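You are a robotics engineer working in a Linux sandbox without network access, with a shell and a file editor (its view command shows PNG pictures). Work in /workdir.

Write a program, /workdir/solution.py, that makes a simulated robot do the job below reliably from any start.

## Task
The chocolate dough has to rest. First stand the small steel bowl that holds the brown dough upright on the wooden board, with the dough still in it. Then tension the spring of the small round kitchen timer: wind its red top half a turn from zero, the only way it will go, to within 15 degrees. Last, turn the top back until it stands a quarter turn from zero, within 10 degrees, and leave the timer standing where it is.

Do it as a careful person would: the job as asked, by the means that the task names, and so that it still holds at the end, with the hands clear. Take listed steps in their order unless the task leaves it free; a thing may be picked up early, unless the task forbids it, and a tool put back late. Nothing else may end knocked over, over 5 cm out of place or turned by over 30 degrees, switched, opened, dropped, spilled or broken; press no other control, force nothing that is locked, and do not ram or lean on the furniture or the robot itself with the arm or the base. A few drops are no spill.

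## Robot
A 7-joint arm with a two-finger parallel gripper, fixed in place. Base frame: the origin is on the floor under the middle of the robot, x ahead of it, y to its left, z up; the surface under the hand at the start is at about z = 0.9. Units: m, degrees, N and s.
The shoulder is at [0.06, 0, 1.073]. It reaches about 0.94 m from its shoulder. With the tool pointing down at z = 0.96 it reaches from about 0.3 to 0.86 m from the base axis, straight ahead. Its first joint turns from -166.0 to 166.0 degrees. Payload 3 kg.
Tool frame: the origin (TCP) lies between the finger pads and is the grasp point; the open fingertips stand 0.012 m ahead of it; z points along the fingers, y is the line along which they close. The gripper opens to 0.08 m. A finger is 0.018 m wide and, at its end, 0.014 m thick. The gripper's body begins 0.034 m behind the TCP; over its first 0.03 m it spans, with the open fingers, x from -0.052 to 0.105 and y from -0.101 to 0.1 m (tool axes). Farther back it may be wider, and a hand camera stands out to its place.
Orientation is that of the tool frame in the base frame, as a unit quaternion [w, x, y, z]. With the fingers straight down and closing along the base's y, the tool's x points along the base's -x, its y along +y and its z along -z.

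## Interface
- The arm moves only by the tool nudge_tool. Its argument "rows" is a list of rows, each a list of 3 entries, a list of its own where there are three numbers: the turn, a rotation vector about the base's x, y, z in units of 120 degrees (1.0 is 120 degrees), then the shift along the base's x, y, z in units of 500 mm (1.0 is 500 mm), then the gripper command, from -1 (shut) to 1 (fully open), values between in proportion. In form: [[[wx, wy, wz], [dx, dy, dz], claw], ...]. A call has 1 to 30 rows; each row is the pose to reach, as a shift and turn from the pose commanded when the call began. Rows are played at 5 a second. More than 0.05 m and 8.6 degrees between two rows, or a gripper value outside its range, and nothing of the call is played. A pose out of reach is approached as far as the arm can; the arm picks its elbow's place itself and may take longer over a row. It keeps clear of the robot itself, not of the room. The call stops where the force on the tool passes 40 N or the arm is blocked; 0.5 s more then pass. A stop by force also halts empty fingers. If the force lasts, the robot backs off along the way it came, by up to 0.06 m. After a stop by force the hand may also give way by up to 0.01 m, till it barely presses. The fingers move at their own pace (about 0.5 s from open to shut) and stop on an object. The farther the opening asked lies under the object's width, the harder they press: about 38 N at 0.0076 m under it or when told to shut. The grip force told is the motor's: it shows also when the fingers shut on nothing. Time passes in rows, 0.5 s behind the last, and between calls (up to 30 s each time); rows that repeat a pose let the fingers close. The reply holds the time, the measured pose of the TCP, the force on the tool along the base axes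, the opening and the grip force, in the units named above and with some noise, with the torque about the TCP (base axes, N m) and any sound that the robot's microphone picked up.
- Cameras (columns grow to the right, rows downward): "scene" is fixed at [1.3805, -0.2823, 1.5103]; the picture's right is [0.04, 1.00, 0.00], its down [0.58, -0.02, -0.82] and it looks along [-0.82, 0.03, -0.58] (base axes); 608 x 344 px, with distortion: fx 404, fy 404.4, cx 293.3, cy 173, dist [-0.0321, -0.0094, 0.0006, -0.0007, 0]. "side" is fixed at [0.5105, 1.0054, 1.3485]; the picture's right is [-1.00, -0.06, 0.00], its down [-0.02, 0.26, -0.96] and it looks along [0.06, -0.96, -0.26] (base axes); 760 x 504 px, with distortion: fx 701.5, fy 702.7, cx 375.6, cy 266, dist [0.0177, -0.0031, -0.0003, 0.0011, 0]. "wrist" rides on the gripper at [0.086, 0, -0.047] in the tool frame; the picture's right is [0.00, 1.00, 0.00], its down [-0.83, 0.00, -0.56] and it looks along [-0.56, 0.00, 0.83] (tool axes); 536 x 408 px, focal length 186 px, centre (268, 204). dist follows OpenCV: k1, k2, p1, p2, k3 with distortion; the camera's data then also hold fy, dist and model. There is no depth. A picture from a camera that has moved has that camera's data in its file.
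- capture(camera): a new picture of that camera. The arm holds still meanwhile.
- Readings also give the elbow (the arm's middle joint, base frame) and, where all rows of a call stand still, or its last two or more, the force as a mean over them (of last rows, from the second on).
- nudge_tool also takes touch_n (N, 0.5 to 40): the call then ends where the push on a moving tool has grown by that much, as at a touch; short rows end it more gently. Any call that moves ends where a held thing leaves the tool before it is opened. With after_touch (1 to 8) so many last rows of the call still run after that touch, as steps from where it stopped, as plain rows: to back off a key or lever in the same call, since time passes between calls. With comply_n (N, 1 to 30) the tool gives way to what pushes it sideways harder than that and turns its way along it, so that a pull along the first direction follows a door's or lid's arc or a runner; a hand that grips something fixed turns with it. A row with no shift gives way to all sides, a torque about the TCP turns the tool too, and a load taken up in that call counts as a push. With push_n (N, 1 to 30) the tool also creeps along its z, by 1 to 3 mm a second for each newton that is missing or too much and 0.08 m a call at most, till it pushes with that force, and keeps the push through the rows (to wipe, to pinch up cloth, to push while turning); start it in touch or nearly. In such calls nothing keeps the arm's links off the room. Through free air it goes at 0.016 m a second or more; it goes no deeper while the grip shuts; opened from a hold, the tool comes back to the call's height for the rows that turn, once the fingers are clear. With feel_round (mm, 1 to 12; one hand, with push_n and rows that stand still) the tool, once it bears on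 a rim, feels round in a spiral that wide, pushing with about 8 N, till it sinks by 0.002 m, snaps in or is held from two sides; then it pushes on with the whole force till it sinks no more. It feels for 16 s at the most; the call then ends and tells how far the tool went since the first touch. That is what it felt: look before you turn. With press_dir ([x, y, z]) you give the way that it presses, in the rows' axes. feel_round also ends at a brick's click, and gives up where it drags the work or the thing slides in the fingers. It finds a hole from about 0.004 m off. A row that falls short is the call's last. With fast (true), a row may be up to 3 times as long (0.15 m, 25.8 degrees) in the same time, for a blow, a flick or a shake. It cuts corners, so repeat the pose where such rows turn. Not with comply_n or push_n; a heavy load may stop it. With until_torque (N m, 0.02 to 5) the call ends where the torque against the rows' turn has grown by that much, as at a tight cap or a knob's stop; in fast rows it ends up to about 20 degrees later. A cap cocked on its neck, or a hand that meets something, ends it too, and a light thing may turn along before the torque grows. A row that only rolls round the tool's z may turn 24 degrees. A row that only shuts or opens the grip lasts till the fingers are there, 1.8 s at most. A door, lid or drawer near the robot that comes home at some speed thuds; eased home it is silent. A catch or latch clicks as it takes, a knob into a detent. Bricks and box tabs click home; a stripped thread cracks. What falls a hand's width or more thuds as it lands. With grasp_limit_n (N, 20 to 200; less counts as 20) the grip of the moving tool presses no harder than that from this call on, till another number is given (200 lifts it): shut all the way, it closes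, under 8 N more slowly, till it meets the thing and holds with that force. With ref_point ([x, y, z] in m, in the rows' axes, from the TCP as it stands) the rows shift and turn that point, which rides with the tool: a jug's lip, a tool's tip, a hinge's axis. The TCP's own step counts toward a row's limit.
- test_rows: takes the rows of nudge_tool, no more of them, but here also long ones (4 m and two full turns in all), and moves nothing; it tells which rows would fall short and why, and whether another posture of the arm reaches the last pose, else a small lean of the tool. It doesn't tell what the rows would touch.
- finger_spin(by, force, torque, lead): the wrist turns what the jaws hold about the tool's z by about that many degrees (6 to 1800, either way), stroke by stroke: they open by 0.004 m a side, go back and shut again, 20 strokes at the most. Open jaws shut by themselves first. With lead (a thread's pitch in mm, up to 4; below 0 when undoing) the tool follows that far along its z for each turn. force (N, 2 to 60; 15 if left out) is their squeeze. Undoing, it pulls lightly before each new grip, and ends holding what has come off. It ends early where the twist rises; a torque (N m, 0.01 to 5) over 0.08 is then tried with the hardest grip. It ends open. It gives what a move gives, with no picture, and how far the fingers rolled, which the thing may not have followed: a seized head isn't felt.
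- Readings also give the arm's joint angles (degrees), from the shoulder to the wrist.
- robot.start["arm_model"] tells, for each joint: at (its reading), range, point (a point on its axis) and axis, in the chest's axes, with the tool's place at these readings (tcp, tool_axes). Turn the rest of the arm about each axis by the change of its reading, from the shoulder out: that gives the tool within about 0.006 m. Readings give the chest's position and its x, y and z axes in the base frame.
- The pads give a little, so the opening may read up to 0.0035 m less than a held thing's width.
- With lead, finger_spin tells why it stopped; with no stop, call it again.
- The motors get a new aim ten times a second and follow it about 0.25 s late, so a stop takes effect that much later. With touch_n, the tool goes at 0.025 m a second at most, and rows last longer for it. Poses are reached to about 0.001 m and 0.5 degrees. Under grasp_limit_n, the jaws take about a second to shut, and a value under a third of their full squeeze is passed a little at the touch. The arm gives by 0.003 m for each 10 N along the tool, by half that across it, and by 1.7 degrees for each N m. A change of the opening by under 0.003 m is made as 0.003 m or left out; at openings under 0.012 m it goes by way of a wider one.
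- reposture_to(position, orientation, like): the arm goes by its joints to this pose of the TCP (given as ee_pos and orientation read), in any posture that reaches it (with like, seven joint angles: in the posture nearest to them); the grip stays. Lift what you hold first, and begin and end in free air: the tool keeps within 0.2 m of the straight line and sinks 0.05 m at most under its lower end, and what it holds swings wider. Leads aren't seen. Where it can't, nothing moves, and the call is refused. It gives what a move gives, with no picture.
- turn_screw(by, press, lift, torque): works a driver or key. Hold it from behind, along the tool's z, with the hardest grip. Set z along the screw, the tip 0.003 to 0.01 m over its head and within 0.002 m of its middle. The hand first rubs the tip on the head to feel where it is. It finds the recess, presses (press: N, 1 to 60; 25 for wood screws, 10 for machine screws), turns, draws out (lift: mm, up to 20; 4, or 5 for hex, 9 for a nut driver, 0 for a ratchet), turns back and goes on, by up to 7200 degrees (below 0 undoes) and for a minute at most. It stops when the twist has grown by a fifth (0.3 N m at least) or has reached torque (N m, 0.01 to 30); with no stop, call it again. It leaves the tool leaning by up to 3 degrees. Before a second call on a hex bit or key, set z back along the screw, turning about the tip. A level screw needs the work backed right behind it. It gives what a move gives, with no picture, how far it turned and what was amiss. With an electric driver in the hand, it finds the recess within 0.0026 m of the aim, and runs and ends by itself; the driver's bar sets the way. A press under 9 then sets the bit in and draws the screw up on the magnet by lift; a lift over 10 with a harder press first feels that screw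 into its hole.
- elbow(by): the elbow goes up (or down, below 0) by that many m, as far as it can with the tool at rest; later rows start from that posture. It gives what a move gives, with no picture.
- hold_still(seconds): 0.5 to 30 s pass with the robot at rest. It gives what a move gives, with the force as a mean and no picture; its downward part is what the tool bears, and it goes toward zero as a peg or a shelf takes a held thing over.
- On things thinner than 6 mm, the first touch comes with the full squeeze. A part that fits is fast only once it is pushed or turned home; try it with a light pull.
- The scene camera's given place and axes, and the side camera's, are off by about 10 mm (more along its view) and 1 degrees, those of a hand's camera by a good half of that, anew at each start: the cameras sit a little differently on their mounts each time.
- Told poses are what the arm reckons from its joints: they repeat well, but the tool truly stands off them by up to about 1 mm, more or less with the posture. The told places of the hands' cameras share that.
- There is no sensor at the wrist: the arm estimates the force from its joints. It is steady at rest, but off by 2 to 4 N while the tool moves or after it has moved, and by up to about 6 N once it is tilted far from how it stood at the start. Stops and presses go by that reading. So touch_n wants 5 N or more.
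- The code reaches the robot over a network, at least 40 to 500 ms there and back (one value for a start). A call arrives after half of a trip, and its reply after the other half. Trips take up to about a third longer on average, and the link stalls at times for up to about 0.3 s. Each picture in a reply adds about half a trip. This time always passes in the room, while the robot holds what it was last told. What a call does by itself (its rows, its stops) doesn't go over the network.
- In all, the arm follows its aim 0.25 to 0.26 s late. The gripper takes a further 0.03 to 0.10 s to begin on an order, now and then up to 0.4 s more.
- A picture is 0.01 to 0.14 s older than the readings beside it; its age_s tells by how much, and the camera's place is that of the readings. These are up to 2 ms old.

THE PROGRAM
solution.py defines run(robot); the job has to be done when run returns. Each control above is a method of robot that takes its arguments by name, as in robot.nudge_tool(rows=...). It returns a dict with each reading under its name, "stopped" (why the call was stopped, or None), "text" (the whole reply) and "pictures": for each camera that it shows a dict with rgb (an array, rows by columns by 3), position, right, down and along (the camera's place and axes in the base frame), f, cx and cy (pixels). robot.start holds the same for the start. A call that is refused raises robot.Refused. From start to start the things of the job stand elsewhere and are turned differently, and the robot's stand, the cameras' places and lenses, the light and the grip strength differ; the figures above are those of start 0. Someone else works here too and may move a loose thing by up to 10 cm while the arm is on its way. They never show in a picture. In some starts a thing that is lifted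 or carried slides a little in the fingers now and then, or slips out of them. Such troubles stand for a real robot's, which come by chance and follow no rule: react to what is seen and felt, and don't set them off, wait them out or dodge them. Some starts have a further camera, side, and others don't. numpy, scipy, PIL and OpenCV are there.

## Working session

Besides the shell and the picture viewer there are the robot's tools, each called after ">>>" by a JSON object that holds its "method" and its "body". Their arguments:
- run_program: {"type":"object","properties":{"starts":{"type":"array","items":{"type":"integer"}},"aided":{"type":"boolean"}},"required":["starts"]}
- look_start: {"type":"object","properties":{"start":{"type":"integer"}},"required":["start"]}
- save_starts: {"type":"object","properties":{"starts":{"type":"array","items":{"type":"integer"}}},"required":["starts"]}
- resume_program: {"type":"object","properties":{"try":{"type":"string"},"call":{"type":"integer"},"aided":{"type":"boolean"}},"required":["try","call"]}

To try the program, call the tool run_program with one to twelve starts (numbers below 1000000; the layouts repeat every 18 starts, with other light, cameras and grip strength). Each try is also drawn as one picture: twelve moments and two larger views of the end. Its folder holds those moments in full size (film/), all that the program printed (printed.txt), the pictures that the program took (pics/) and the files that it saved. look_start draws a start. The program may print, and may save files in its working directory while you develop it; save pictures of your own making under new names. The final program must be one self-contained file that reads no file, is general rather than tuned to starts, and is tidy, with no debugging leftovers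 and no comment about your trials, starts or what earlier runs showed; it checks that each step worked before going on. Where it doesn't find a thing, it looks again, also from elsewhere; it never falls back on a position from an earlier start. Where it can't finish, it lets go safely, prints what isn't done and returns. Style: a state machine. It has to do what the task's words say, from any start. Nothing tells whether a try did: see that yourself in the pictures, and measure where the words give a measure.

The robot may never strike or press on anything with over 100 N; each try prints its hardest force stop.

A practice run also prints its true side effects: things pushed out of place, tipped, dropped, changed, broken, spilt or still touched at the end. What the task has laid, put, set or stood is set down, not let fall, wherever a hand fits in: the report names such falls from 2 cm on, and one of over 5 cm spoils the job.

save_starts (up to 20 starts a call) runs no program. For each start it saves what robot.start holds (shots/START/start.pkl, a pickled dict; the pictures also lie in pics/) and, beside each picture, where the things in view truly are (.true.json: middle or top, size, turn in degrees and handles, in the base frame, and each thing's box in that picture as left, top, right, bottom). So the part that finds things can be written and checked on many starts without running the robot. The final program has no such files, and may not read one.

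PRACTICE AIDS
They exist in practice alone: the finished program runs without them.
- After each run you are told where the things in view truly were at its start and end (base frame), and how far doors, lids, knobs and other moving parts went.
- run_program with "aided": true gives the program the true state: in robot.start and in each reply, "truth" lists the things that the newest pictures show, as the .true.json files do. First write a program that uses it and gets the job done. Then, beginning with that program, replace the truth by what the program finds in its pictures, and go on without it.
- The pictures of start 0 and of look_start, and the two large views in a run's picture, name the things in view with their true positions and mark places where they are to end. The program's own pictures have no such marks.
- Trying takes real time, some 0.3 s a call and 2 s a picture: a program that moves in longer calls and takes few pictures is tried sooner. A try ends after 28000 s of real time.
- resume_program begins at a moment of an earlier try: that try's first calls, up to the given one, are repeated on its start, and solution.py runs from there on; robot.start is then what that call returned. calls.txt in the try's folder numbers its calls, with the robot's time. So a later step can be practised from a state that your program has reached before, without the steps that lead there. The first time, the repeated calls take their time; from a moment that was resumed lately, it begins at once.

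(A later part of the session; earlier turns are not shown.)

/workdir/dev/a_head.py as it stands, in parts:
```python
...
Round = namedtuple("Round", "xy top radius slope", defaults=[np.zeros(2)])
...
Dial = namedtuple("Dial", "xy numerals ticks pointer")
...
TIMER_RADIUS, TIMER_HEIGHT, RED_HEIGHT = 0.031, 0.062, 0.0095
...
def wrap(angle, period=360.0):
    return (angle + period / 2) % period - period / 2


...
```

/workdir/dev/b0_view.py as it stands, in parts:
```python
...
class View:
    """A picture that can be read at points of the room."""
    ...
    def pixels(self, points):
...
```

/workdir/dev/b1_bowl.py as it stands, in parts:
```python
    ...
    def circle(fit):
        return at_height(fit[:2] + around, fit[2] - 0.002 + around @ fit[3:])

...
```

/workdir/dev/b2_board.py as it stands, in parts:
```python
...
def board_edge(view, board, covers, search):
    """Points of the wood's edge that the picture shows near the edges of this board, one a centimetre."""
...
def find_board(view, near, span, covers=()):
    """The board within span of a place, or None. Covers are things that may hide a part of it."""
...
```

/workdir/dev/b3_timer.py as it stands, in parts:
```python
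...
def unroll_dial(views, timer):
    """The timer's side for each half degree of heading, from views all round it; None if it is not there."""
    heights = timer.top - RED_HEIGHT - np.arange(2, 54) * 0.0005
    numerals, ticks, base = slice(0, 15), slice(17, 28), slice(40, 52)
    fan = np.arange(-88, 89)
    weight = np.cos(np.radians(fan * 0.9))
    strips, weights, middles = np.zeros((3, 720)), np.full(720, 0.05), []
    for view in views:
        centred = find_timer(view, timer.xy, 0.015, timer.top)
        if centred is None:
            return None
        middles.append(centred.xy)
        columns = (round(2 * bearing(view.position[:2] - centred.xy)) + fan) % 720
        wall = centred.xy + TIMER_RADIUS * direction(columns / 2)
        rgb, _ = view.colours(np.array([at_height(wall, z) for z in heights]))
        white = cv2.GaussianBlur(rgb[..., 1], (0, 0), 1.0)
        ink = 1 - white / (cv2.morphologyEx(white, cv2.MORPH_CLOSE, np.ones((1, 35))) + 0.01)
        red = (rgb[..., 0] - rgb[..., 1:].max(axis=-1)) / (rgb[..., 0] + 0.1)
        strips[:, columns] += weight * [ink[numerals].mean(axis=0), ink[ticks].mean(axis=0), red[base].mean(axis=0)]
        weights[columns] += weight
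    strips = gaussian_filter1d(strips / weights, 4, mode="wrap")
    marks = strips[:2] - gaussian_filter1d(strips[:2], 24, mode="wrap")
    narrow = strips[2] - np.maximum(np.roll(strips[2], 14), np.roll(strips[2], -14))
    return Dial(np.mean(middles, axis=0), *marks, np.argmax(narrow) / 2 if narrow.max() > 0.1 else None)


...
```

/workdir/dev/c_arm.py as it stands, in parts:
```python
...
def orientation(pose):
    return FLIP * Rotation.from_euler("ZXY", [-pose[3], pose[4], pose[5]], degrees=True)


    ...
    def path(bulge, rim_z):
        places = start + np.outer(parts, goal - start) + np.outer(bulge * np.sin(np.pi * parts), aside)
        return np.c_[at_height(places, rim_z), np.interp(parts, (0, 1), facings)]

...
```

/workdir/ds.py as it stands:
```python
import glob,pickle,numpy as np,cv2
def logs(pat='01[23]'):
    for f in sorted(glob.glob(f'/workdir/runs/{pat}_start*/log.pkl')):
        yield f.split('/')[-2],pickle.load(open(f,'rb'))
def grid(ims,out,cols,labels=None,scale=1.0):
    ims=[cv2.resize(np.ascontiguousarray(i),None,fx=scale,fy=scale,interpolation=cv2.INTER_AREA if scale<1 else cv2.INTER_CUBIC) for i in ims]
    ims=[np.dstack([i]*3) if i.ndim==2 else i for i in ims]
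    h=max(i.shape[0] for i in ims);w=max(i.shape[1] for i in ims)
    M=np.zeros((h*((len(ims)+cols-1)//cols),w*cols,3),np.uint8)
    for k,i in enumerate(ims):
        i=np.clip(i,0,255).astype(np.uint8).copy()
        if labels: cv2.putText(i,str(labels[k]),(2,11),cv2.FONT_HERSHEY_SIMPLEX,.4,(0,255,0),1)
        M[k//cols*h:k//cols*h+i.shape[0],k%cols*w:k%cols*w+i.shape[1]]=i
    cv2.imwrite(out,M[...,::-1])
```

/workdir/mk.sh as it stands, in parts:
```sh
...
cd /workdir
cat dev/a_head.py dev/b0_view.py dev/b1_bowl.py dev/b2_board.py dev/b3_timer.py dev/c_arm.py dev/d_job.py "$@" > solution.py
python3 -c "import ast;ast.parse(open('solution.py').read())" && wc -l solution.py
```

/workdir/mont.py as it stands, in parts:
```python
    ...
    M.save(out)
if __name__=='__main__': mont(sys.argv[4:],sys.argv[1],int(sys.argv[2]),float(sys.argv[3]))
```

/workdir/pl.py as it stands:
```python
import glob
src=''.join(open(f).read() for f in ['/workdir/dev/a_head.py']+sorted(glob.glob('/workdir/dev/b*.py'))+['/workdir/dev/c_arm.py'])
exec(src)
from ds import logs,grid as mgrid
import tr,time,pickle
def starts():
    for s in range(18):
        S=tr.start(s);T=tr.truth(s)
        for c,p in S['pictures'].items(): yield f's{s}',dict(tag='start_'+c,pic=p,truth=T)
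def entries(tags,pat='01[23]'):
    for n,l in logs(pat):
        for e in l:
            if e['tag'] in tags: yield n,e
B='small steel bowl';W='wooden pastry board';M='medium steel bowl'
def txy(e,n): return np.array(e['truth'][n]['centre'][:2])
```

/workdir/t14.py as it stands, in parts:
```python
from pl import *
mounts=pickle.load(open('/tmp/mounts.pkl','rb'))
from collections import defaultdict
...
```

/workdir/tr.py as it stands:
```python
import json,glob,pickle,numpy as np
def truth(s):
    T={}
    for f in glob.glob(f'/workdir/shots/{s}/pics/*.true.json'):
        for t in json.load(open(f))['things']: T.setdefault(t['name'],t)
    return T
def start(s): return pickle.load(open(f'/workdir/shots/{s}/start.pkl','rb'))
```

View /workdir/runs/020_start10/film.png

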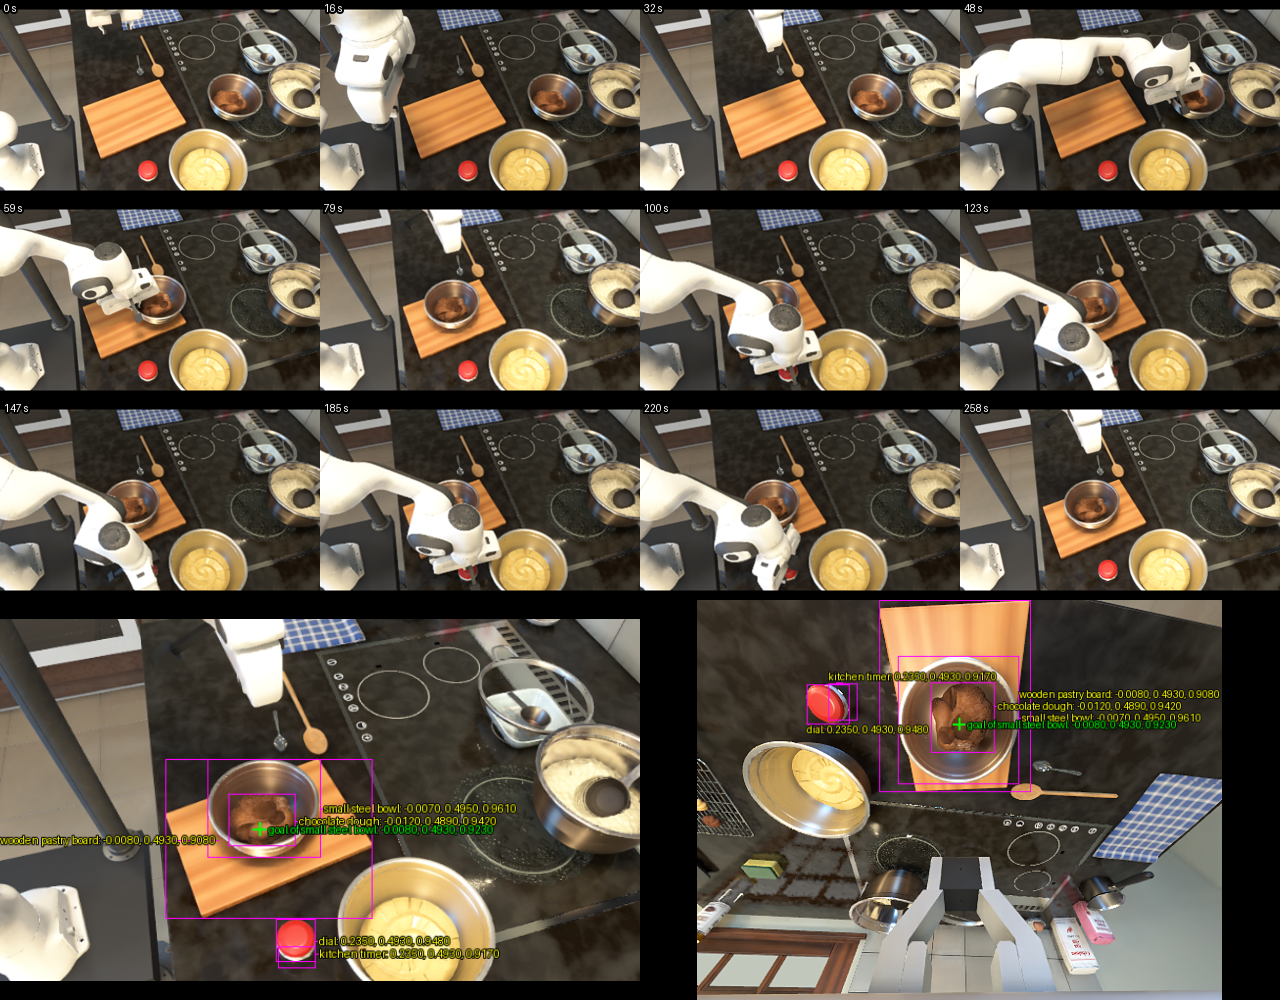

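>>> {"method": "run_program", "body": {"starts": [101,102,103,104,105,106,107,108]}}

```text
start 101: the program ran to its end; ended at 207 s after 117 calls; force stops 0; side effects: none; picture: runs/021_start101/film.png
truly, at the start (base frame, m): small steel bowl middle [0.657, 0.571, 0.959], turned -45.0 degrees; wooden pastry board middle [0.309, 0.355, 0.908], turned 45.0 degrees; dial middle [0.528, 0.024, 0.948], turned to 0.0 degrees (shut 0.0, open 355.0); kitchen timer middle [0.528, 0.024, 0.917], turned -110.0 degrees; medium steel bowl middle [0.674, 0.275, 0.952], turned -45.0 degrees; vanilla batter middle [0.678, 0.274, 0.916]
truly, at the end (base frame, m): small steel bowl middle [0.309, 0.354, 0.961], turned -35.0 degrees; wooden pastry board middle [0.309, 0.355, 0.908], turned 45.0 degrees; dial middle [0.529, 0.023, 0.948], turned to 89.4 degrees (shut 0.0, open 355.0); chocolate dough middle [0.302, 0.353, 0.942]; teaspoon middle [0.211, 0.602, 0.907], turned -51.0 degrees
truly, parts that move: dial turns from 0 (shut) to 355 (open) degrees: 0 at the start, 0 to 183.2 on the way, 89.4 at the end; hob plus key slides from 0 (shut) to 2 (open) mm: -0 at the start, -0 to -0 on the way, -0 at the end; hob minus key slides from 0 (shut) to 2 (open) mm: -0 at the start, -0 to -0 on the way, -0 at the end; right ring key slides from 0 (shut) to 2 (open) mm: -0 at the start, -0 to -0 on the way, -0 at the end; middle ring key slides from 0 (shut) to 2 (open) mm: -0 at the start, -0 to -0 on the way, -0 at the end; front left ring key slides from 0 (shut) to 2 (open) mm: -0 at the start, -0 to -0 on the way, -0 at the end; right cupboard door turns from 0 (shut) to 108 (open) degrees: 0 at the start, 0 to 0 on the way, 0 at the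 end
seek_board(W-) calibrate(W-) seek_obstacles(M- T-) seek_bowl(B-) view_bowl(B-) approach(B-) grasp lift(d25 s13) carry(d24 s13) carry(d25 s14) carry(d25 s14) carry(d24 s14) carry(d24 s14) set_down(z2) let_go view_bowl(B- W-) view_timer(T- M- [0, -165, 90]) read_dial(0) lower_hand stroke(182) read_dial(182) lower_hand stroke(92) read_dial(90) view_bowl(B- W-) t=206
Done: the bowl stands on the board and the timer at 89 degrees.

start 102: the program ran to its end; ended at 702 s after 452 calls; force stops 0; side effects: none; picture: runs/021_start102/film.png
truly, at the start (base frame, m): small steel bowl middle [0.111, 0.868, 0.959], turned 0.0 degrees; wooden pastry board middle [0.024, 0.414, 0.908], turned -178.0 degrees; dial middle [0.517, 0.581, 0.948], turned to 0.0 degrees (shut 0.0, open 355.0); teaspoon middle [-0.22, 0.575, 0.907], turned -6.0 degrees; wooden spoon middle [-0.27, 0.64, 0.908], turned 4.0 degrees; hob plus key middle [-0.145, 0.764, 0.903], slid to -0.0 (shut 0.0, open 0.002); hob minus key middle [-0.185, 0.764, 0.903], slid to -0.0 (shut 0.0, open 0.002); right ring key middle [-0.245, 0.764, 0.903], slid to -0.0 (shut 0.0, open 0.002)
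truly, at the end (base frame, m): small steel bowl middle [0.023, 0.418, 0.961], turned -26.0 degrees; wooden pastry board middle [0.024, 0.414, 0.908], turned -178.0 degrees; dial middle [0.525, 0.573, 0.948], turned to 0.0 degrees (shut 0.0, open 355.0); kitchen timer middle [0.525, 0.573, 0.917], turned -100.0 degrees; medium steel bowl middle [0.332, 0.671, 0.952], turned 0.0 degrees; vanilla petit four middle [0.697, 0.71, 0.926], turned 0.0 degrees; vanilla batter middle [0.336, 0.673, 0.916]; rolling pin middle [0.8, 0.6, 0.928], turned 2.0 degrees; vanilla petit four middle [0.703, 0.792, 0.926], turned 148.0 degrees; chocolate petit four middle [0.7, 0.85, 0.926], turned -64.0 degrees; cooling rack middle [0.82, 0.785, 0.909], turned 0.0 degrees
truly, parts that move: dial turns from 0 (shut) to 355 (open) degrees: 0 at the start, 0 to 355 on the way, 0 at the end; hob plus key slides from 0 (shut) to 2 (open) mm: -0 at the start, -0 to -0 on the way, -0 at the end; hob minus key slides from 0 (shut) to 2 (open) mm: -0 at the start, -0 to -0 on the way, -0 at the end; right ring key slides from 0 (shut) to 2 (open) mm: -0 at the start, -0 to -0 on the way, -0 at the end; middle ring key slides from 0 (shut) to 2 (open) mm: -0 at the start, -0 to -0 on the way, -0 at the end; front left ring key slides from 0 (shut) to 2 (open) mm: -0 at the start, -0 to -0 on the way, -0 at the end
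seek_board(W-) calibrate(W-) seek_obstacles(M- T-) seek_bowl(B-) view_bowl(B-) approach(B-) grasp lift(d25 s1) carry(d28 s2) carry(d29 s2) carry(d31 s2) carry(d31 s2) carry(d31 s2) carry(d31 s2) set_down(z7) let_go view_bowl(B- W-) view_timer(T- M- [0, -142, -70]) read_dial(0) lower_hand stroke(60) stroke(120) stroke(181) read_dial(0) lower_hand stroke(61) stroke(120) stroke(181) read_dial(179) view_timer(T- M- [0, -145, -70]) read_dial(0) lower_hand stroke(60) stroke(120) stroke(181) read_dial(535) lower_hand stroke(463) stroke(392) stroke(321) stroke(251) stroke(181) read_dial(5) lower_hand stroke(62) stroke(121) stroke(181) read_dial(178) lower_hand stroke(134) stroke(93) read_dial(182) lower_hand stroke(136) stroke(92) read_dial(182) lower_hand stroke(136) stroke(93) read_dial(99) lower_hand stroke(93) t=700
Not done: the timer is not turned back to a quarter turn

start 103: the program ran to its end; ended at 238 s after 118 calls; force stops 0; side effects: none; picture: runs/021_start103/film.png
truly, at the start (base frame, m): small steel bowl middle [0.918, -0.161, 0.959], turned -90.0 degrees; wooden pastry board middle [0.459, -0.075, 0.908], turned -177.0 degrees; dial middle [0.4, -0.592, 0.948], turned to 0.0 degrees (shut 0.0, open 355.0); kitchen timer middle [0.4, -0.592, 0.917], turned -161.0 degrees
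truly, at the end (base frame, m): small steel bowl middle [0.46, -0.076, 0.961], turned -42.0 degrees; wooden pastry board middle [0.459, -0.075, 0.908], turned -177.0 degrees; dial middle [0.4, -0.594, 0.948], turned to 89.5 degrees (shut 0.0, open 355.0); chocolate dough middle [0.453, -0.076, 0.942]
truly, parts that move: dial turns from 0 (shut) to 355 (open) degrees: 0 at the start, 0 to 180.5 on the way, 89.5 at the end; hob plus key slides from 0 (shut) to 2 (open) mm: -0 at the start, -0 to -0 on the way, -0 at the end; hob minus key slides from 0 (shut) to 2 (open) mm: -0 at the start, -0 to -0 on the way, -0 at the end; right ring key slides from 0 (shut) to 2 (open) mm: -0 at the start, -0 to -0 on the way, -0 at the end; middle ring key slides from 0 (shut) to 2 (open) mm: -0 at the start, -0 to -0 on the way, -0 at the end; front left ring key slides from 0 (shut) to 2 (open) mm: -0 at the start, -0 to -0 on the way, -0 at the end; top right drawer unit drawer slides from 0 (shut) to 475 (open) mm: 0 at the start, 0 to 0 on the way, 0 at the end
seek_board(W-) calibrate(W-) seek_obstacles(M- T-) seek_bowl(B-) view_bowl(B-) approach(B-) grasp lift(d25 s1) carry(d25 s2) carry(d25 s2) carry(d24 s2) carry(d24 s2) carry(d23 s2) carry(d23 s2) set_down(z-0) let_go view_bowl(B- W-) view_timer(T- M- [0, -165, 90]) read_dial(0) lower_hand stroke(182) read_dial(178) lower_hand stroke(92) read_dial(90) view_bowl(B- W-) t=238
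Done: the bowl stands on the board and the timer at 89 degrees.

start 104: the program ran to its end; ended at 484 s after 287 calls; force stops 0; side effects: none; picture: runs/021_start104/film.png
truly, at the start (base frame, m): small steel bowl middle [0.061, 0.868, 0.959], turned 0.0 degrees; wooden pastry board middle [0.019, 0.466, 0.908], turned 0.0 degrees; dial middle [0.451, 0.499, 0.948], turned to 0.0 degrees (shut 0.0, open 355.0); medium steel bowl middle [0.282, 0.671, 0.952], turned 0.0 degrees; vanilla batter middle [0.286, 0.673, 0.916]; kitchen timer middle [0.451, 0.499, 0.917], turned -160.0 degrees
truly, at the end (base frame, m): small steel bowl middle [0.019, 0.465, 0.961], turned 5.0 degrees; wooden pastry board middle [0.019, 0.466, 0.908], turned 0.0 degrees; dial middle [0.462, 0.489, 0.948], turned to 84.9 degrees (shut 0.0, open 355.0); chocolate dough middle [0.016, 0.46, 0.942]
truly, parts that move: dial turns from 0 (shut) to 355 (open) degrees: 0 at the start, 0 to 355 on the way, 84.9 at the end; hob plus key slides from 0 (shut) to 2 (open) mm: -0 at the start, -0 to -0 on the way, -0 at the end; hob minus key slides from 0 (shut) to 2 (open) mm: -0 at the start, -0 to -0 on the way, -0 at the end; right ring key slides from 0 (shut) to 2 (open) mm: -0 at the start, -0 to -0 on the way, -0 at the end; middle ring key slides from 0 (shut) to 2 (open) mm: -0 at the start, -0 to -0 on the way, -0 at the end; front left ring key slides from 0 (shut) to 2 (open) mm: -0 at the start, -0 to -0 on the way, -0 at the end
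seek_board(W-) calibrate(W-) seek_obstacles(M- T-) seek_bowl(B-) view_bowl(B-) approach(B-) grasp lift(d25 s1) carry(d24 s2) carry(d25 s3) carry(d23 s3) carry(d23 s3) carry(d23 s3) set_down(z1) let_go view_bowl(B- W-) view_timer(T- M- [0, -165, 90]) read_dial(0) lower_hand stroke(182) read_dial(0) lower_hand stroke(182) read_dial(359) lower_hand stroke(181) read_dial(0) lower_hand stroke(182) read_dial(358) lower_hand stroke(181) read_dial(0) lower_hand stroke(182) read_dial(357) lower_hand stroke(181) read_dial(180) lower_hand stroke(93) read_dial(92) view_bowl(B- W-) t=484
Done: the bowl stands on the board and the timer at 91 degrees.

start 105: the program ran to its end; ended at 225 s after 140 calls; force stops 0; side effects: none; picture: runs/021_start105/film.png
truly, at the start (base frame, m): small steel bowl middle [0.161, 0.868, 0.959], turned 0.0 degrees; wooden pastry board middle [0.068, 0.47, 0.908], turned 90.0 degrees; dial middle [0.334, 0.463, 0.948], turned to 0.0 degrees (shut 0.0, open 355.0); kitchen timer middle [0.334, 0.463, 0.917], turned 132.0 degrees; teaspoon middle [-0.176, 0.575, 0.907], turned -6.0 degrees; medium steel bowl middle [0.382, 0.671, 0.952], turned 0.0 degrees; wooden spoon middle [-0.22, 0.64, 0.908], turned 4.0 degrees
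truly, at the end (base frame, m): small steel bowl middle [0.065, 0.47, 0.961], turned 8.0 degrees; wooden pastry board middle [0.068, 0.47, 0.908], turned 90.0 degrees; dial middle [0.335, 0.463, 0.948], turned to 90.6 degrees (shut 0.0, open 355.0); chocolate dough middle [0.062, 0.465, 0.942]; teaspoon middle [-0.176, 0.575, 0.907], turned -6.0 degrees
truly, parts that move: dial turns from 0 (shut) to 355 (open) degrees: 0 at the start, 0 to 182.3 on the way, 90.6 at the end; hob plus key slides from 0 (shut) to 2 (open) mm: -0 at the start, -0 to -0 on the way, -0 at the end; hob minus key slides from 0 (shut) to 2 (open) mm: -0 at the start, -0 to -0 on the way, -0 at the end; right ring key slides from 0 (shut) to 2 (open) mm: -0 at the start, -0 to -0 on the way, -0 at the end; middle ring key slides from 0 (shut) to 2 (open) mm: -0 at the start, -0 to -0 on the way, -0 at the end; front left ring key slides from 0 (shut) to 2 (open) mm: -0 at the start, -0 to -0 on the way, -0 at the end
seek_board(W-) calibrate(W-) seek_obstacles(M- T-) seek_bowl(B-) view_bowl(B-) approach(B-) grasp lift(d25 s1) carry(d25 s1) carry(d26 s1) carry(d24 s1) carry(d25 s2) carry(d24 s2) set_down(z1) let_go view_bowl(B- W-) view_timer(T- M- [0, -57, 22]) read_dial(0) lower_hand stroke(60) stroke(120) stroke(181) read_dial(179) lower_hand stroke(135) stroke(92) read_dial(91) view_bowl(B- W-) t=225
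Done: the bowl stands on the board and the timer at 90 degrees.

start 106: the program ran to its end; ended at 251 s after 135 calls; force stops 0; side effects: none; picture: runs/021_start106/film.png
truly, at the start (base frame, m): small steel bowl middle [0.111, 0.818, 0.959], turned 0.0 degrees; wooden pastry board middle [0.018, 0.42, 0.908], turned 90.0 degrees; dial middle [0.374, 0.408, 0.948], turned to 0.0 degrees (shut 0.0, open 355.0); kitchen timer middle [0.374, 0.408, 0.917], turned 135.0 degrees; medium steel bowl middle [0.332, 0.621, 0.952], turned 0.0 degrees
truly, at the end (base frame, m): small steel bowl middle [0.014, 0.418, 0.961], turned 42.0 degrees; wooden pastry board middle [0.018, 0.42, 0.908], turned 90.0 degrees; dial middle [0.375, 0.407, 0.948], turned to 88.7 degrees (shut 0.0, open 355.0); chocolate dough middle [0.014, 0.411, 0.942]; teaspoon middle [-0.226, 0.525, 0.907], turned -6.0 degrees
truly, parts that move: dial turns from 0 (shut) to 355 (open) degrees: 0 at the start, 0 to 180.6 on the way, 88.7 at the end; hob plus key slides from 0 (shut) to 2 (open) mm: -0 at the start, -0 to -0 on the way, -0 at the end; hob minus key slides from 0 (shut) to 2 (open) mm: -0 at the start, -0 to -0 on the way, -0 at the end; right ring key slides from 0 (shut) to 2 (open) mm: -0 at the start, -0 to -0 on the way, -0 at the end; middle ring key slides from 0 (shut) to 2 (open) mm: -0 at the start, -0 to -0 on the way, -0 at the end; front left ring key slides from 0 (shut) to 2 (open) mm: -0 at the start, -0 to -0 on the way, -0 at the end
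seek_board(W-) calibrate(W-) seek_obstacles(M- T-) seek_bowl(B-) view_bowl(B-) approach(B-) grasp lift(d25 s22) carry(d25 s23) carry(d27 s23) carry(d26 s23) carry(d28 s23) carry(d26 s23) set_down(z5) let_go view_bowl(B- W-) view_timer(T- M- [0, -90, -5]) read_dial(0) lower_hand stroke(60) stroke(119) stroke(181) read_dial(176) lower_hand stroke(92) read_dial(90) view_bowl(B- W-) t=250
Done: the bowl stands on the board and the timer at 89 degrees.

start 107: the program ran to its end; ended at 214 s after 140 calls; force stops 0; side effects: none; picture: runs/021_start107/film.png
truly, at the start (base frame, m): small steel bowl middle [0.111, 0.818, 0.959], turned 0.0 degrees; wooden pastry board middle [0.018, 0.42, 0.908], turned 90.0 degrees; dial middle [0.26, 0.439, 0.948], turned to 0.0 degrees (shut 0.0, open 355.0); kitchen timer middle [0.26, 0.439, 0.917], turned 108.0 degrees; medium steel bowl middle [0.332, 0.621, 0.952], turned 0.0 degrees; vanilla batter middle [0.336, 0.623, 0.916]
truly, at the end (base frame, m): small steel bowl middle [0.017, 0.42, 0.961], turned 44.0 degrees; wooden pastry board middle [0.018, 0.42, 0.908], turned 90.0 degrees; dial middle [0.261, 0.439, 0.948], turned to 94.2 degrees (shut 0.0, open 355.0); chocolate dough middle [0.018, 0.414, 0.942]; kitchen timer middle [0.261, 0.439, 0.917], turned 107.0 degrees; teaspoon middle [-0.226, 0.525, 0.907], turned -6.0 degrees
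truly, parts that move: dial turns from 0 (shut) to 355 (open) degrees: 0 at the start, 0 to 182.7 on the way, 94.2 at the end; hob plus key slides from 0 (shut) to 2 (open) mm: -0 at the start, -0 to -0 on the way, -0 at the end; hob minus key slides from 0 (shut) to 2 (open) mm: -0 at the start, -0 to -0 on the way, -0 at the end; right ring key slides from 0 (shut) to 2 (open) mm: -0 at the start, -0 to -0 on the way, -0 at the end; middle ring key slides from 0 (shut) to 2 (open) mm: -0 at the start, -0 to -0 on the way, -0 at the end; front left ring key slides from 0 (shut) to 2 (open) mm: -0 at the start, -0 to -0 on the way, -0 at the end
seek_board(W-) calibrate(W-) seek_obstacles(M- T-) seek_bowl(B-) view_bowl(B-) approach(B-) grasp lift(d25 s1) carry(d29 s1) carry(d25 s1) carry(d24 s0) carry(d22 s0) carry(d21 s0) set_down(z3) let_go view_bowl(B- W-) view_timer(T- M- [0, -32, 30]) read_dial(0) lower_hand stroke(61) stroke(120) stroke(181) read_dial(181) lower_hand stroke(136) stroke(92) read_dial(95) view_bowl(B- W-) t=214
Done: the bowl stands on the board and the timer at 95 degrees.

start 108: the program ran to its end; ended at 185 s after 115 calls; force stops 0; side effects: none; picture: runs/021_start108/film.png
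truly, at the start (base frame, m): small steel bowl middle [0.918, -0.161, 0.959], turned -90.0 degrees; wooden pastry board middle [0.487, -0.092, 0.908], turned 80.0 degrees; dial middle [0.381, -0.5, 0.948], turned to 0.0 degrees (shut 0.0, open 355.0); kitchen timer middle [0.381, -0.5, 0.917], turned -91.0 degrees
truly, at the end (base frame, m): small steel bowl middle [0.488, -0.095, 0.961], turned -93.0 degrees; wooden pastry board middle [0.487, -0.092, 0.908], turned 80.0 degrees; dial middle [0.382, -0.501, 0.948], turned to 91.1 degrees (shut 0.0, open 355.0); chocolate dough middle [0.482, -0.09, 0.942]
truly, parts that move: dial turns from 0 (shut) to 355 (open) degrees: 0 at the start, 0 to 182.4 on the way, 91.1 at the end; hob plus key slides from 0 (shut) to 2 (open) mm: -0 at the start, -0 to -0 on the way, -0 at the end; hob minus key slides from 0 (shut) to 2 (open) mm: -0 at the start, -0 to -0 on the way, -0 at the end; right ring key slides from 0 (shut) to 2 (open) mm: -0 at the start, -0 to -0 on the way, -0 at the end; middle ring key slides from 0 (shut) to 2 (open) mm: -0 at the start, -0 to -0 on the way, -0 at the end; back left ring key slides from 0 (shut) to 2 (open) mm: -0 at the start, -0 to -0 on the way, -0 at the end; right cupboard door turns from 0 (shut) to 108 (open) degrees: 0 at the start, 0 to 0 on the way, 0 at the end
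seek_board(W-) calibrate(W-) seek_obstacles(M- T-) seek_bowl(B-) view_bowl(B-) approach(B-) grasp lift(d25 s1) carry(d24 s1) carry(d23 s1) carry(d23 s1) carry(d23 s1) carry(d24 s1) set_down(z2) let_go view_bowl(B- W-) view_timer(T- M- [0, -165, 90]) read_dial(0) lower_hand stroke(182) read_dial(180) lower_hand stroke(92) read_dial(93) view_bowl(B- W-) t=185
Done: the bowl stands on the board and the timer at 92 degrees.
```

```bash
cd /workdir && cat > t15.py <<'E'
from pl import *
import sys
ims=[];labs=[]
for n,l in logs('021'):
    if n[-3:] not in ('102','104','107'): continue
    es=[e for e in l if e['tag']=='read_dial']
    for k in range(2):
        for e in es[5*k:5*k+5]:
            v=View(e['pic'],e['mount']); p=v.pixels(np.r_[e['pose'][:2],.94]).astype(int)
            ims.append(np.asarray(e['pic']['rgb'])[p[1]-70:p[1]+70,p[0]-70:p[0]+70]); labs.append(n[-3:]+' '+str(k))
mgrid(ims,'/tmp/a.png',5,labs,1.7)
E
python3 t15.py
```

```text
(no output)
```

View /tmp/a.png

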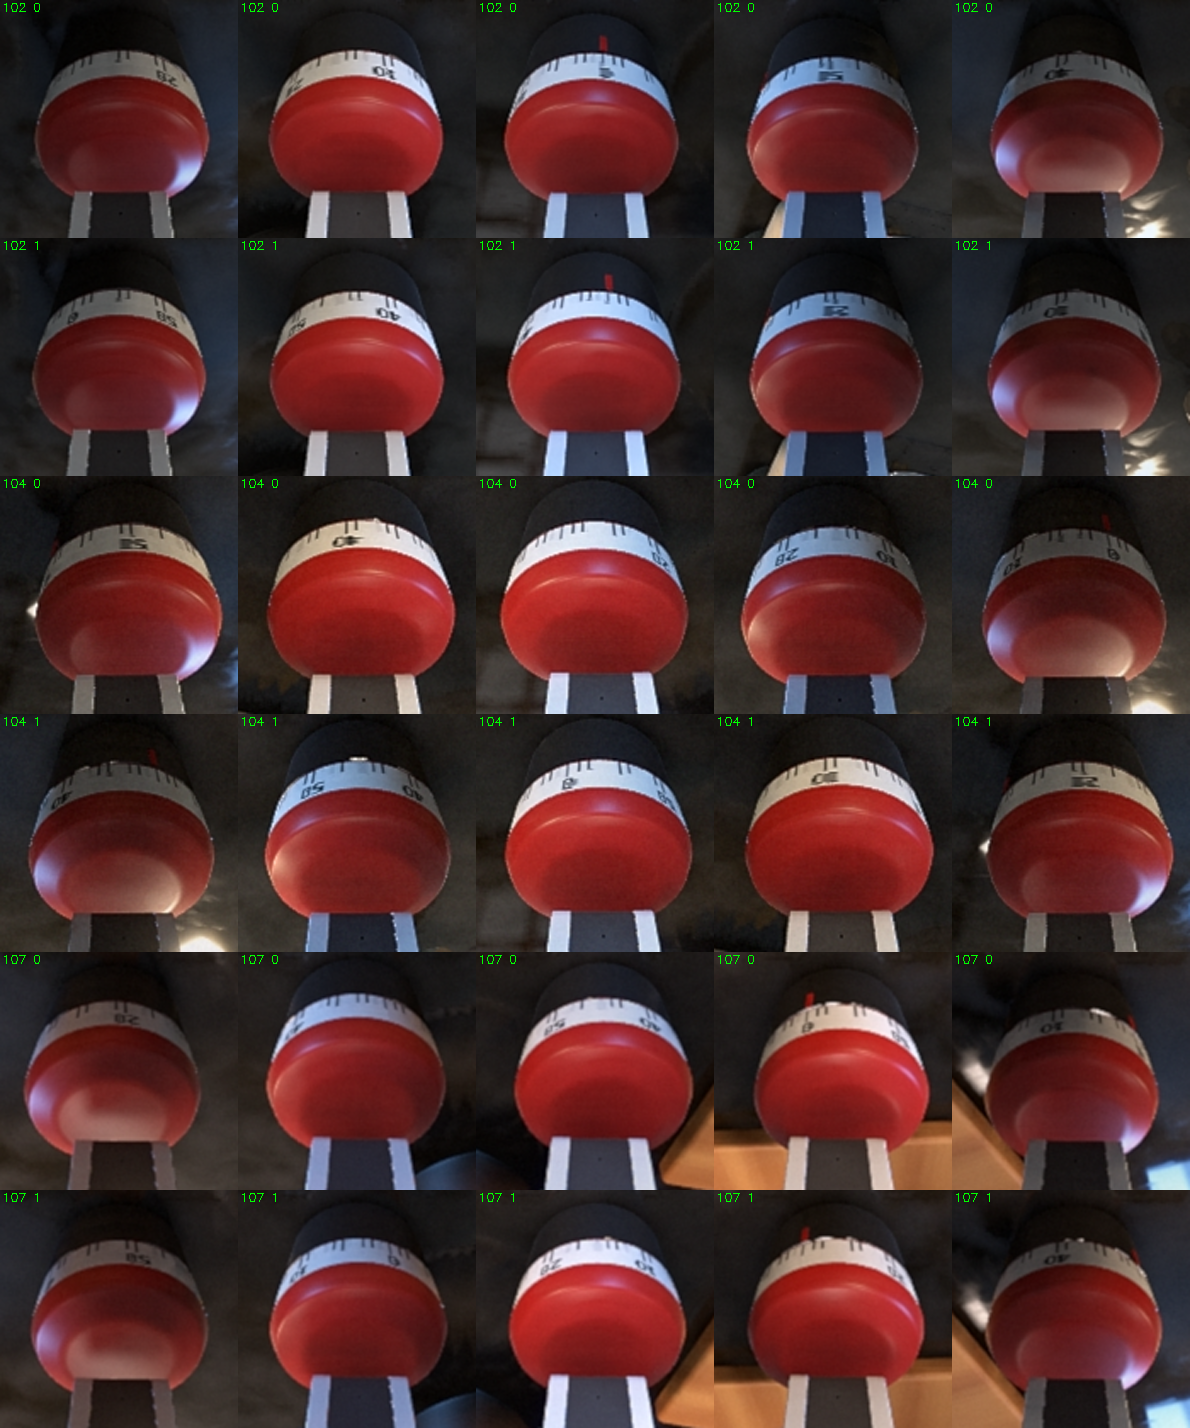

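```bash
cd /workdir && cat > t16.py <<'E'
from pl import *
import sys
def curves(zero,dial):
    return [np.fft.irfft(np.fft.rfft(then) * np.conj(np.fft.rfft(now)))/ (np.linalg.norm(then) * np.linalg.norm(now) + 1e-9) for then, now in ((zero.numerals, dial.numerals), (zero.ticks, dial.ticks))]
def peaks(c,k=4):
    i=np.flatnonzero((c>np.roll(c,1))&(c>=np.roll(c,-1))); i=i[np.argsort(-c[i])][:k]
    return i
ims=[]
for n,l in logs('02[01]'):
    es=[e for e in l if e['tag']=='read_dial']
    ds=[]
    for k in range(min(3,len(es)//5)):
        vs=[View(e['pic'],e['mount']) for e in es[5*k:5*k+5]]
        ds.append(unroll_dial(vs,Round(es[5*k]['pose'][:2],.962,TIMER_RADIUS)))
    for d in ds[1:]:
        a,b=curves(ds[0],d); c=a+b
        print(n,ds[0].pointer,d.pointer,[(i/2,round(c[i],2),round(a[i],2),round(b[i],2)) for i in peaks(c)])
E
python3 t16.py | sed 's/np.float64//g'
```

```text
020_start0 180.0 179.0 [((1.0), (1.73), (0.76), (0.97)), ((181.0), (1.58), (0.81), (0.77)), ((298.0), (0.83), (0.53), (0.3)), ((65.0), (0.8), (0.45), (0.35))]
020_start0 180.0 179.0 [((92.5), (1.54), (0.83), (0.71)), ((272.5), (1.43), (0.71), (0.72)), ((2.5), (0.93), (0.02), (0.91)), ((28.5), (0.86), (0.51), (0.36))]
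020_start10 339.0 335.5 [((2.5), (1.69), (0.72), (0.97)), ((182.5), (1.58), (0.84), (0.74)), ((298.0), (0.84), (0.41), (0.44)), ((66.5), (0.84), (0.42), (0.42))]
020_start10 339.0 335.0 [((95.5), (1.72), (0.93), (0.79)), ((275.5), (1.39), (0.6), (0.79)), ((160.5), (0.94), (0.47), (0.47)), ((5.5), (0.93), (0.05), (0.88))]
020_start3 None 117.5 [((1.0), (1.75), (0.8), (0.95)), ((180.5), (1.47), (0.79), (0.67)), ((296.0), (0.87), (0.39), (0.48)), ((115.5), (0.81), (0.31), (0.5))]
020_start3 None None [((93.0), (1.48), (0.78), (0.71)), ((272.5), (1.39), (0.7), (0.69)), ((208.0), (0.91), (0.48), (0.43)), ((28.5), (0.86), (0.36), (0.5))]
021_start101 159.0 160.5 [((1.0), (1.77), (0.79), (0.97)), ((181.0), (1.7), (0.9), (0.8)), ((245.5), (0.89), (0.44), (0.44)), ((296.5), (0.88), (0.44), (0.44))]
021_start101 159.0 159.0 [((90.5), (1.58), (0.82), (0.76)), ((270.0), (1.43), (0.65), (0.79)), ((0.0), (0.88), (0.03), (0.86)), ((334.5), (0.85), (0.38), (0.46))]
021_start102 268.0 266.0 [((2.0), (1.54), (0.64), (0.89)), ((181.5), (0.98), (0.5), (0.48)), ((271.0), (0.69), (0.1), (0.59)), ((93.0), (0.66), (0.06), (0.6))]Traceback (most recent call last):
  File "/workdir/t16.py", line 16, in <module>
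    a,b=curves(ds[0],d); c=a+b
        ~~~~~~^^^^^^^^^
  File "/workdir/t16.py", line 4, in curves
    return [np.fft.irfft(np.fft.rfft(then) * np.conj(np.fft.rfft(now)))/ (np.linalg.norm(then) * np.linalg.norm(now) + 1e-9) for then, now in ((zero.numerals, dial.numerals), (zero.ticks, dial.ticks))]
                                                                                                                                                               ^^^^^^^^^^^^^
AttributeError: 'NoneType' object has no attribute 'numerals'
```

```bash
cd /workdir && cat > t17.py <<'E'
from pl import *
import inspect,re
src2=open('dev/b3_timer.py').read().replace("return Dial(np.mean(middles, axis=0), *marks, np.argmax(narrow) / 2 if narrow.max() > 0.1 else None)","return Dial(np.mean(middles, axis=0), *marks, narrow), middles")
exec(src2)
mounts=pickle.load(open('/tmp/mounts.pkl','rb'))
def sets():
    for n,l in logs('0[12][0-9]'):
        if not isinstance(l,list) or not l or not isinstance(l[0],dict): continue
        es=[e for e in l if e.get('tag') in('read_dial','low0','low180','low-90')]
        for k in range(min(4,len(es)//5)):
            yield n,k,es[5*k:5*k+5]
if __name__=='__main__':
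  last=None
  for n,k,es in sets():
    m=es[0].get('mount',mounts.get(n))
    if m is None: continue
    r=unroll_dial([View(e['pic'],np.array(m)) for e in es],Round(es[0]['pose'][:2],.962,TIMER_RADIUS))
    if n!=last: print('\n',n,(np.array(m[:3])*1000).round(0),end=' '); last=n
    if r is None: print('None',end=' '); continue
    d,mid=r; c=d.pointer; i=np.argmax(c); far=np.abs(wrap(np.arange(720)/2-i/2))>12
    print('| %.0f %.2f %.2f sp%.1f'%(i/2,c[i],c[far].max(),1000*np.linalg.norm(np.array(mid)-d.xy,axis=1).max()),end=' ')
E
python3 t17.py
```

```text
 012_start20 [ 1.  1. -9.] | 20 0.23 0.01 sp2.2 | 19 0.23 0.02 sp2.3 | 18 0.19 0.02 sp2.2 
 012_start36 [ 3.  2. -6.] | 179 0.40 0.01 sp1.0 | 180 0.39 0.01 sp0.9 | 179 0.40 0.01 sp0.7 
 012_start37 [ 3.  3. -3.] | 46 0.40 0.02 sp1.2 | 45 0.40 0.02 sp1.0 | 43 0.38 0.04 sp1.1 
 012_start39 [-2.  4.  5.] | 120 0.24 0.05 sp3.1 | 120 0.26 0.05 sp3.3 | 116 0.13 0.02 sp3.6 
 012_start40 [ 1. -0. -8.] | 178 0.37 0.01 sp1.0 | 177 0.34 0.01 sp1.1 | 176 0.35 0.01 sp1.0 
 012_start41 [-1.  2. -8.] | 56 0.26 0.01 sp3.4 | 54 0.23 0.01 sp3.4 | 54 0.22 0.01 sp4.0 
 012_start42 [-2. -0. -0.] | 12 0.38 0.02 sp5.2 | 10 0.37 0.01 sp5.1 | 10 0.36 0.03 sp5.0 
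 012_start43 [-8. -7. -1.] | 113 0.33 0.01 sp9.0 | 112 0.38 0.02 sp9.0 | 112 0.33 0.03 sp8.9 
 012_start44 [-3.  6. -6.] | 32 0.43 0.04 sp2.2 | 31 0.43 0.01 sp1.9 | 30 0.44 0.03 sp2.1 
 013_start45 [-3. -4. 11.] | 282 0.45 0.02 sp2.1 | 284 0.47 0.01 sp2.2 | 282 0.44 0.01 sp2.2 
 013_start47 [ 4.  8. -3.] | 160 0.41 0.02 sp3.2 | 161 0.42 0.02 sp3.1 | 159 0.43 0.01 sp3.2 
 013_start48 [ 6.  2. -5.] | 264 0.57 0.04 sp2.5 | 260 0.58 0.04 sp2.5 | 260 0.58 0.03 sp2.6 
 013_start49 [-6. -1. -3.] | 110 0.42 0.02 sp9.7 | 110 0.45 0.03 sp9.5 | 110 0.42 0.02 sp9.7 
 013_start50 [1. 3. 1.] | 110 0.32 0.04 sp1.6 | 110 0.28 0.01 sp1.6 | 110 0.03 0.03 sp3.3 
 013_start51 [ -1.   3. -10.] | 42 0.35 0.02 sp1.6 | 41 0.37 0.03 sp1.6 | 41 0.36 0.02 sp1.7 
 013_start53 [ 4. -0. -3.] | 19 0.38 0.02 sp1.0 | 18 0.39 0.02 sp1.2 | 16 0.39 0.02 sp1.0 
 020_start0 [ 1. -1. -2.] | 180 0.38 0.02 sp1.9 | 179 0.38 0.03 sp1.8 | 179 0.38 0.03 sp1.8 
 020_start10 [1. 7. 7.] | 339 0.42 0.03 sp2.0 | 336 0.40 0.03 sp2.0 | 335 0.40 0.02 sp2.1 
 020_start3 [ 1. -2.  5.] | 116 0.08 0.01 sp6.0 | 118 0.18 0.01 sp1.6 | 116 0.09 0.02 sp2.4 
 021_start101 [-2.  2. -2.] | 159 0.42 0.02 sp1.1 | 160 0.42 0.02 sp1.0 | 159 0.43 0.02 sp1.2 
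 021_start102 [-9. -3. -1.] | 268 0.62 0.02 sp8.8 | 266 0.63 0.01 sp9.3 None | 260 0.61 0.02 sp10.3 
 021_start103 [  3.   2. -10.] | 107 0.43 0.03 sp2.1 | 106 0.42 0.04 sp2.2 | 106 0.42 0.03 sp2.4 
 021_start104 [-3. -3.  7.] | 298 0.01 0.01 sp7.9 | 46 0.02 0.02 sp6.1 | 11 0.01 0.01 sp6.9 | 298 0.01 0.01 sp8.3 
 021_start105 [-4.  6.  1.] | 42 0.36 0.04 sp2.0 | 41 0.36 0.02 sp2.0 | 40 0.37 0.02 sp2.1 
 021_start106 [-1.  7.  3.] | 44 0.38 0.03 sp2.4 | 40 0.37 0.02 sp2.3 | 41 0.37 0.02 sp2.7 
 021_start107 [-2.  4.  2.] | 18 0.37 0.02 sp2.2 | 18 0.37 0.02 sp2.4 | 18 0.38 0.01 sp2.3 
 021_start108 [-5.  1.  7.] | 179 0.40 0.02 sp2.2 | 179 0.40 0.01 sp2.1 | 180 0.39 0.01 sp2.4 
```

```bash
cd /workdir && cat > t18.py <<'E'
from t17 import *
for n,l in logs('02[01]'):
    es=[e for e in l if e['tag']=='read_dial'][:5]
    m=es[0]['mount']
    d,mid=unroll_dial([View(e['pic'],np.array(m)) for e in es],Round(es[0]['pose'][:2],.962,TIMER_RADIUS))
    # fit centre + const offset in the tool frame
    A=[];b=[]
    for e,p in zip(es,mid):
        R=orientation(e['pose']).as_matrix()[:2,:2]; A.append(np.c_[np.eye(2),R]); b.append(p)
    x,res,_,_=np.linalg.lstsq(np.vstack(A),np.concatenate(b),rcond=None)
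    print(n,'mount',(m[:3]*1000).round(1),np.degrees(m[3:]).round(2),'tool offs',(x[2:]*1000).round(1),'res',(1000*np.sqrt(res/10)).round(1),'c-mean',(1000*(x[:2]-d.xy)).round(1),'f',es[0]['pic']['f'],es[0]['pic'].get('dist'), [e['tag'] for e in l].count('calibrate'))
E
python3 t18.py; python3 - <<'E'
import sys; sys.path.insert(0,'/workdir')
from pl import *
ims=[];labs=[]
for n,l in logs('021'):
    if n[-3:] not in ('102','104','107'): continue
    es=[e for e in l if e['tag']=='calibrate']
    for e in es[:3]:
        v=View(e['pic']); b=find_board(v,e['pose'][:2],.15); im=np.array(e['pic']['rgb']).copy()
        for p in v.pixels(board_edge(v,b,(),.012)): cv2.circle(im,tuple(int(round(c)) for c in p),1,(0,255,0),-1)
        ims.append(im); labs.append(n)
mgrid(ims,'/tmp/a.png',3,labs,1)
E
```

```text
020_start0 mount [ 1.2 -0.7 -2.3] [ 0.06 -0.16  0.52] tool offs [-1.2  0.8] res [0.3] c-mean [-0. -0.] f 185.6 None 3
020_start10 mount [0.6 7.1 6.8] [-0.25  0.45 -1.74] tool offs [-1.6 -0.5] res [0.2] c-mean [ 0.  -0.1] f 185.6 None 3
020_start3 mount [ 0.9 -2.   5.2] [ 0.46  1.44 -1.5 ] tool offs [-2.   0.3] res [1.6] c-mean [-0. -0.] f 185.6 None 3
021_start101 mount [-1.6  1.6 -1.9] [-0.04  0.37 -0.69] tool offs [-0.8 -0.3] res [0.2] c-mean [-0. -0.] f 185.6 None 3
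021_start102 mount [-8.6 -2.7 -1.1] [-0.16 -2.77  4.02] tool offs [-3.8  0.3] res [2.1] c-mean [ 0.  -0.1] f 185.6 None 3
021_start103 mount [ 2.6  2.4 -9.9] [ 0.25  0.1  -0.88] tool offs [-1.6 -0.9] res [0.3] c-mean [-0.  0.] f 185.6 None 3
021_start104 mount [-3.2 -3.4  6.7] [-0.07 -0.11  0.15] tool offs [-3.1  0.5] res [1.9] c-mean [ 0.  -0.1] f 185.6 None 3
021_start105 mount [-3.7  6.   1.4] [ 0.97 -0.17 -0.02] tool offs [-1.5  0.6] res [0.3] c-mean [ 0. -0.] f 185.6 None 3
021_start106 mount [-0.8  7.   3.3] [-0.27 -0.08  0.06] tool offs [-2.1  0.1] res [0.2] c-mean [ 0.  -0.1] f 185.6 None 3
021_start107 mount [-2.   3.7  2. ] [-0.18  0.63 -0.11] tool offs [-1.9 -0.1] res [0.3] c-mean [ 0.  -0.1] f 185.6 None 3
021_start108 mount [-4.6  0.8  7.4] [-0.8  -0.04 -0.2 ] tool offs [-2.   0.2] res [0.2] c-mean [-0.1  0. ] f 185.6 None 3
```

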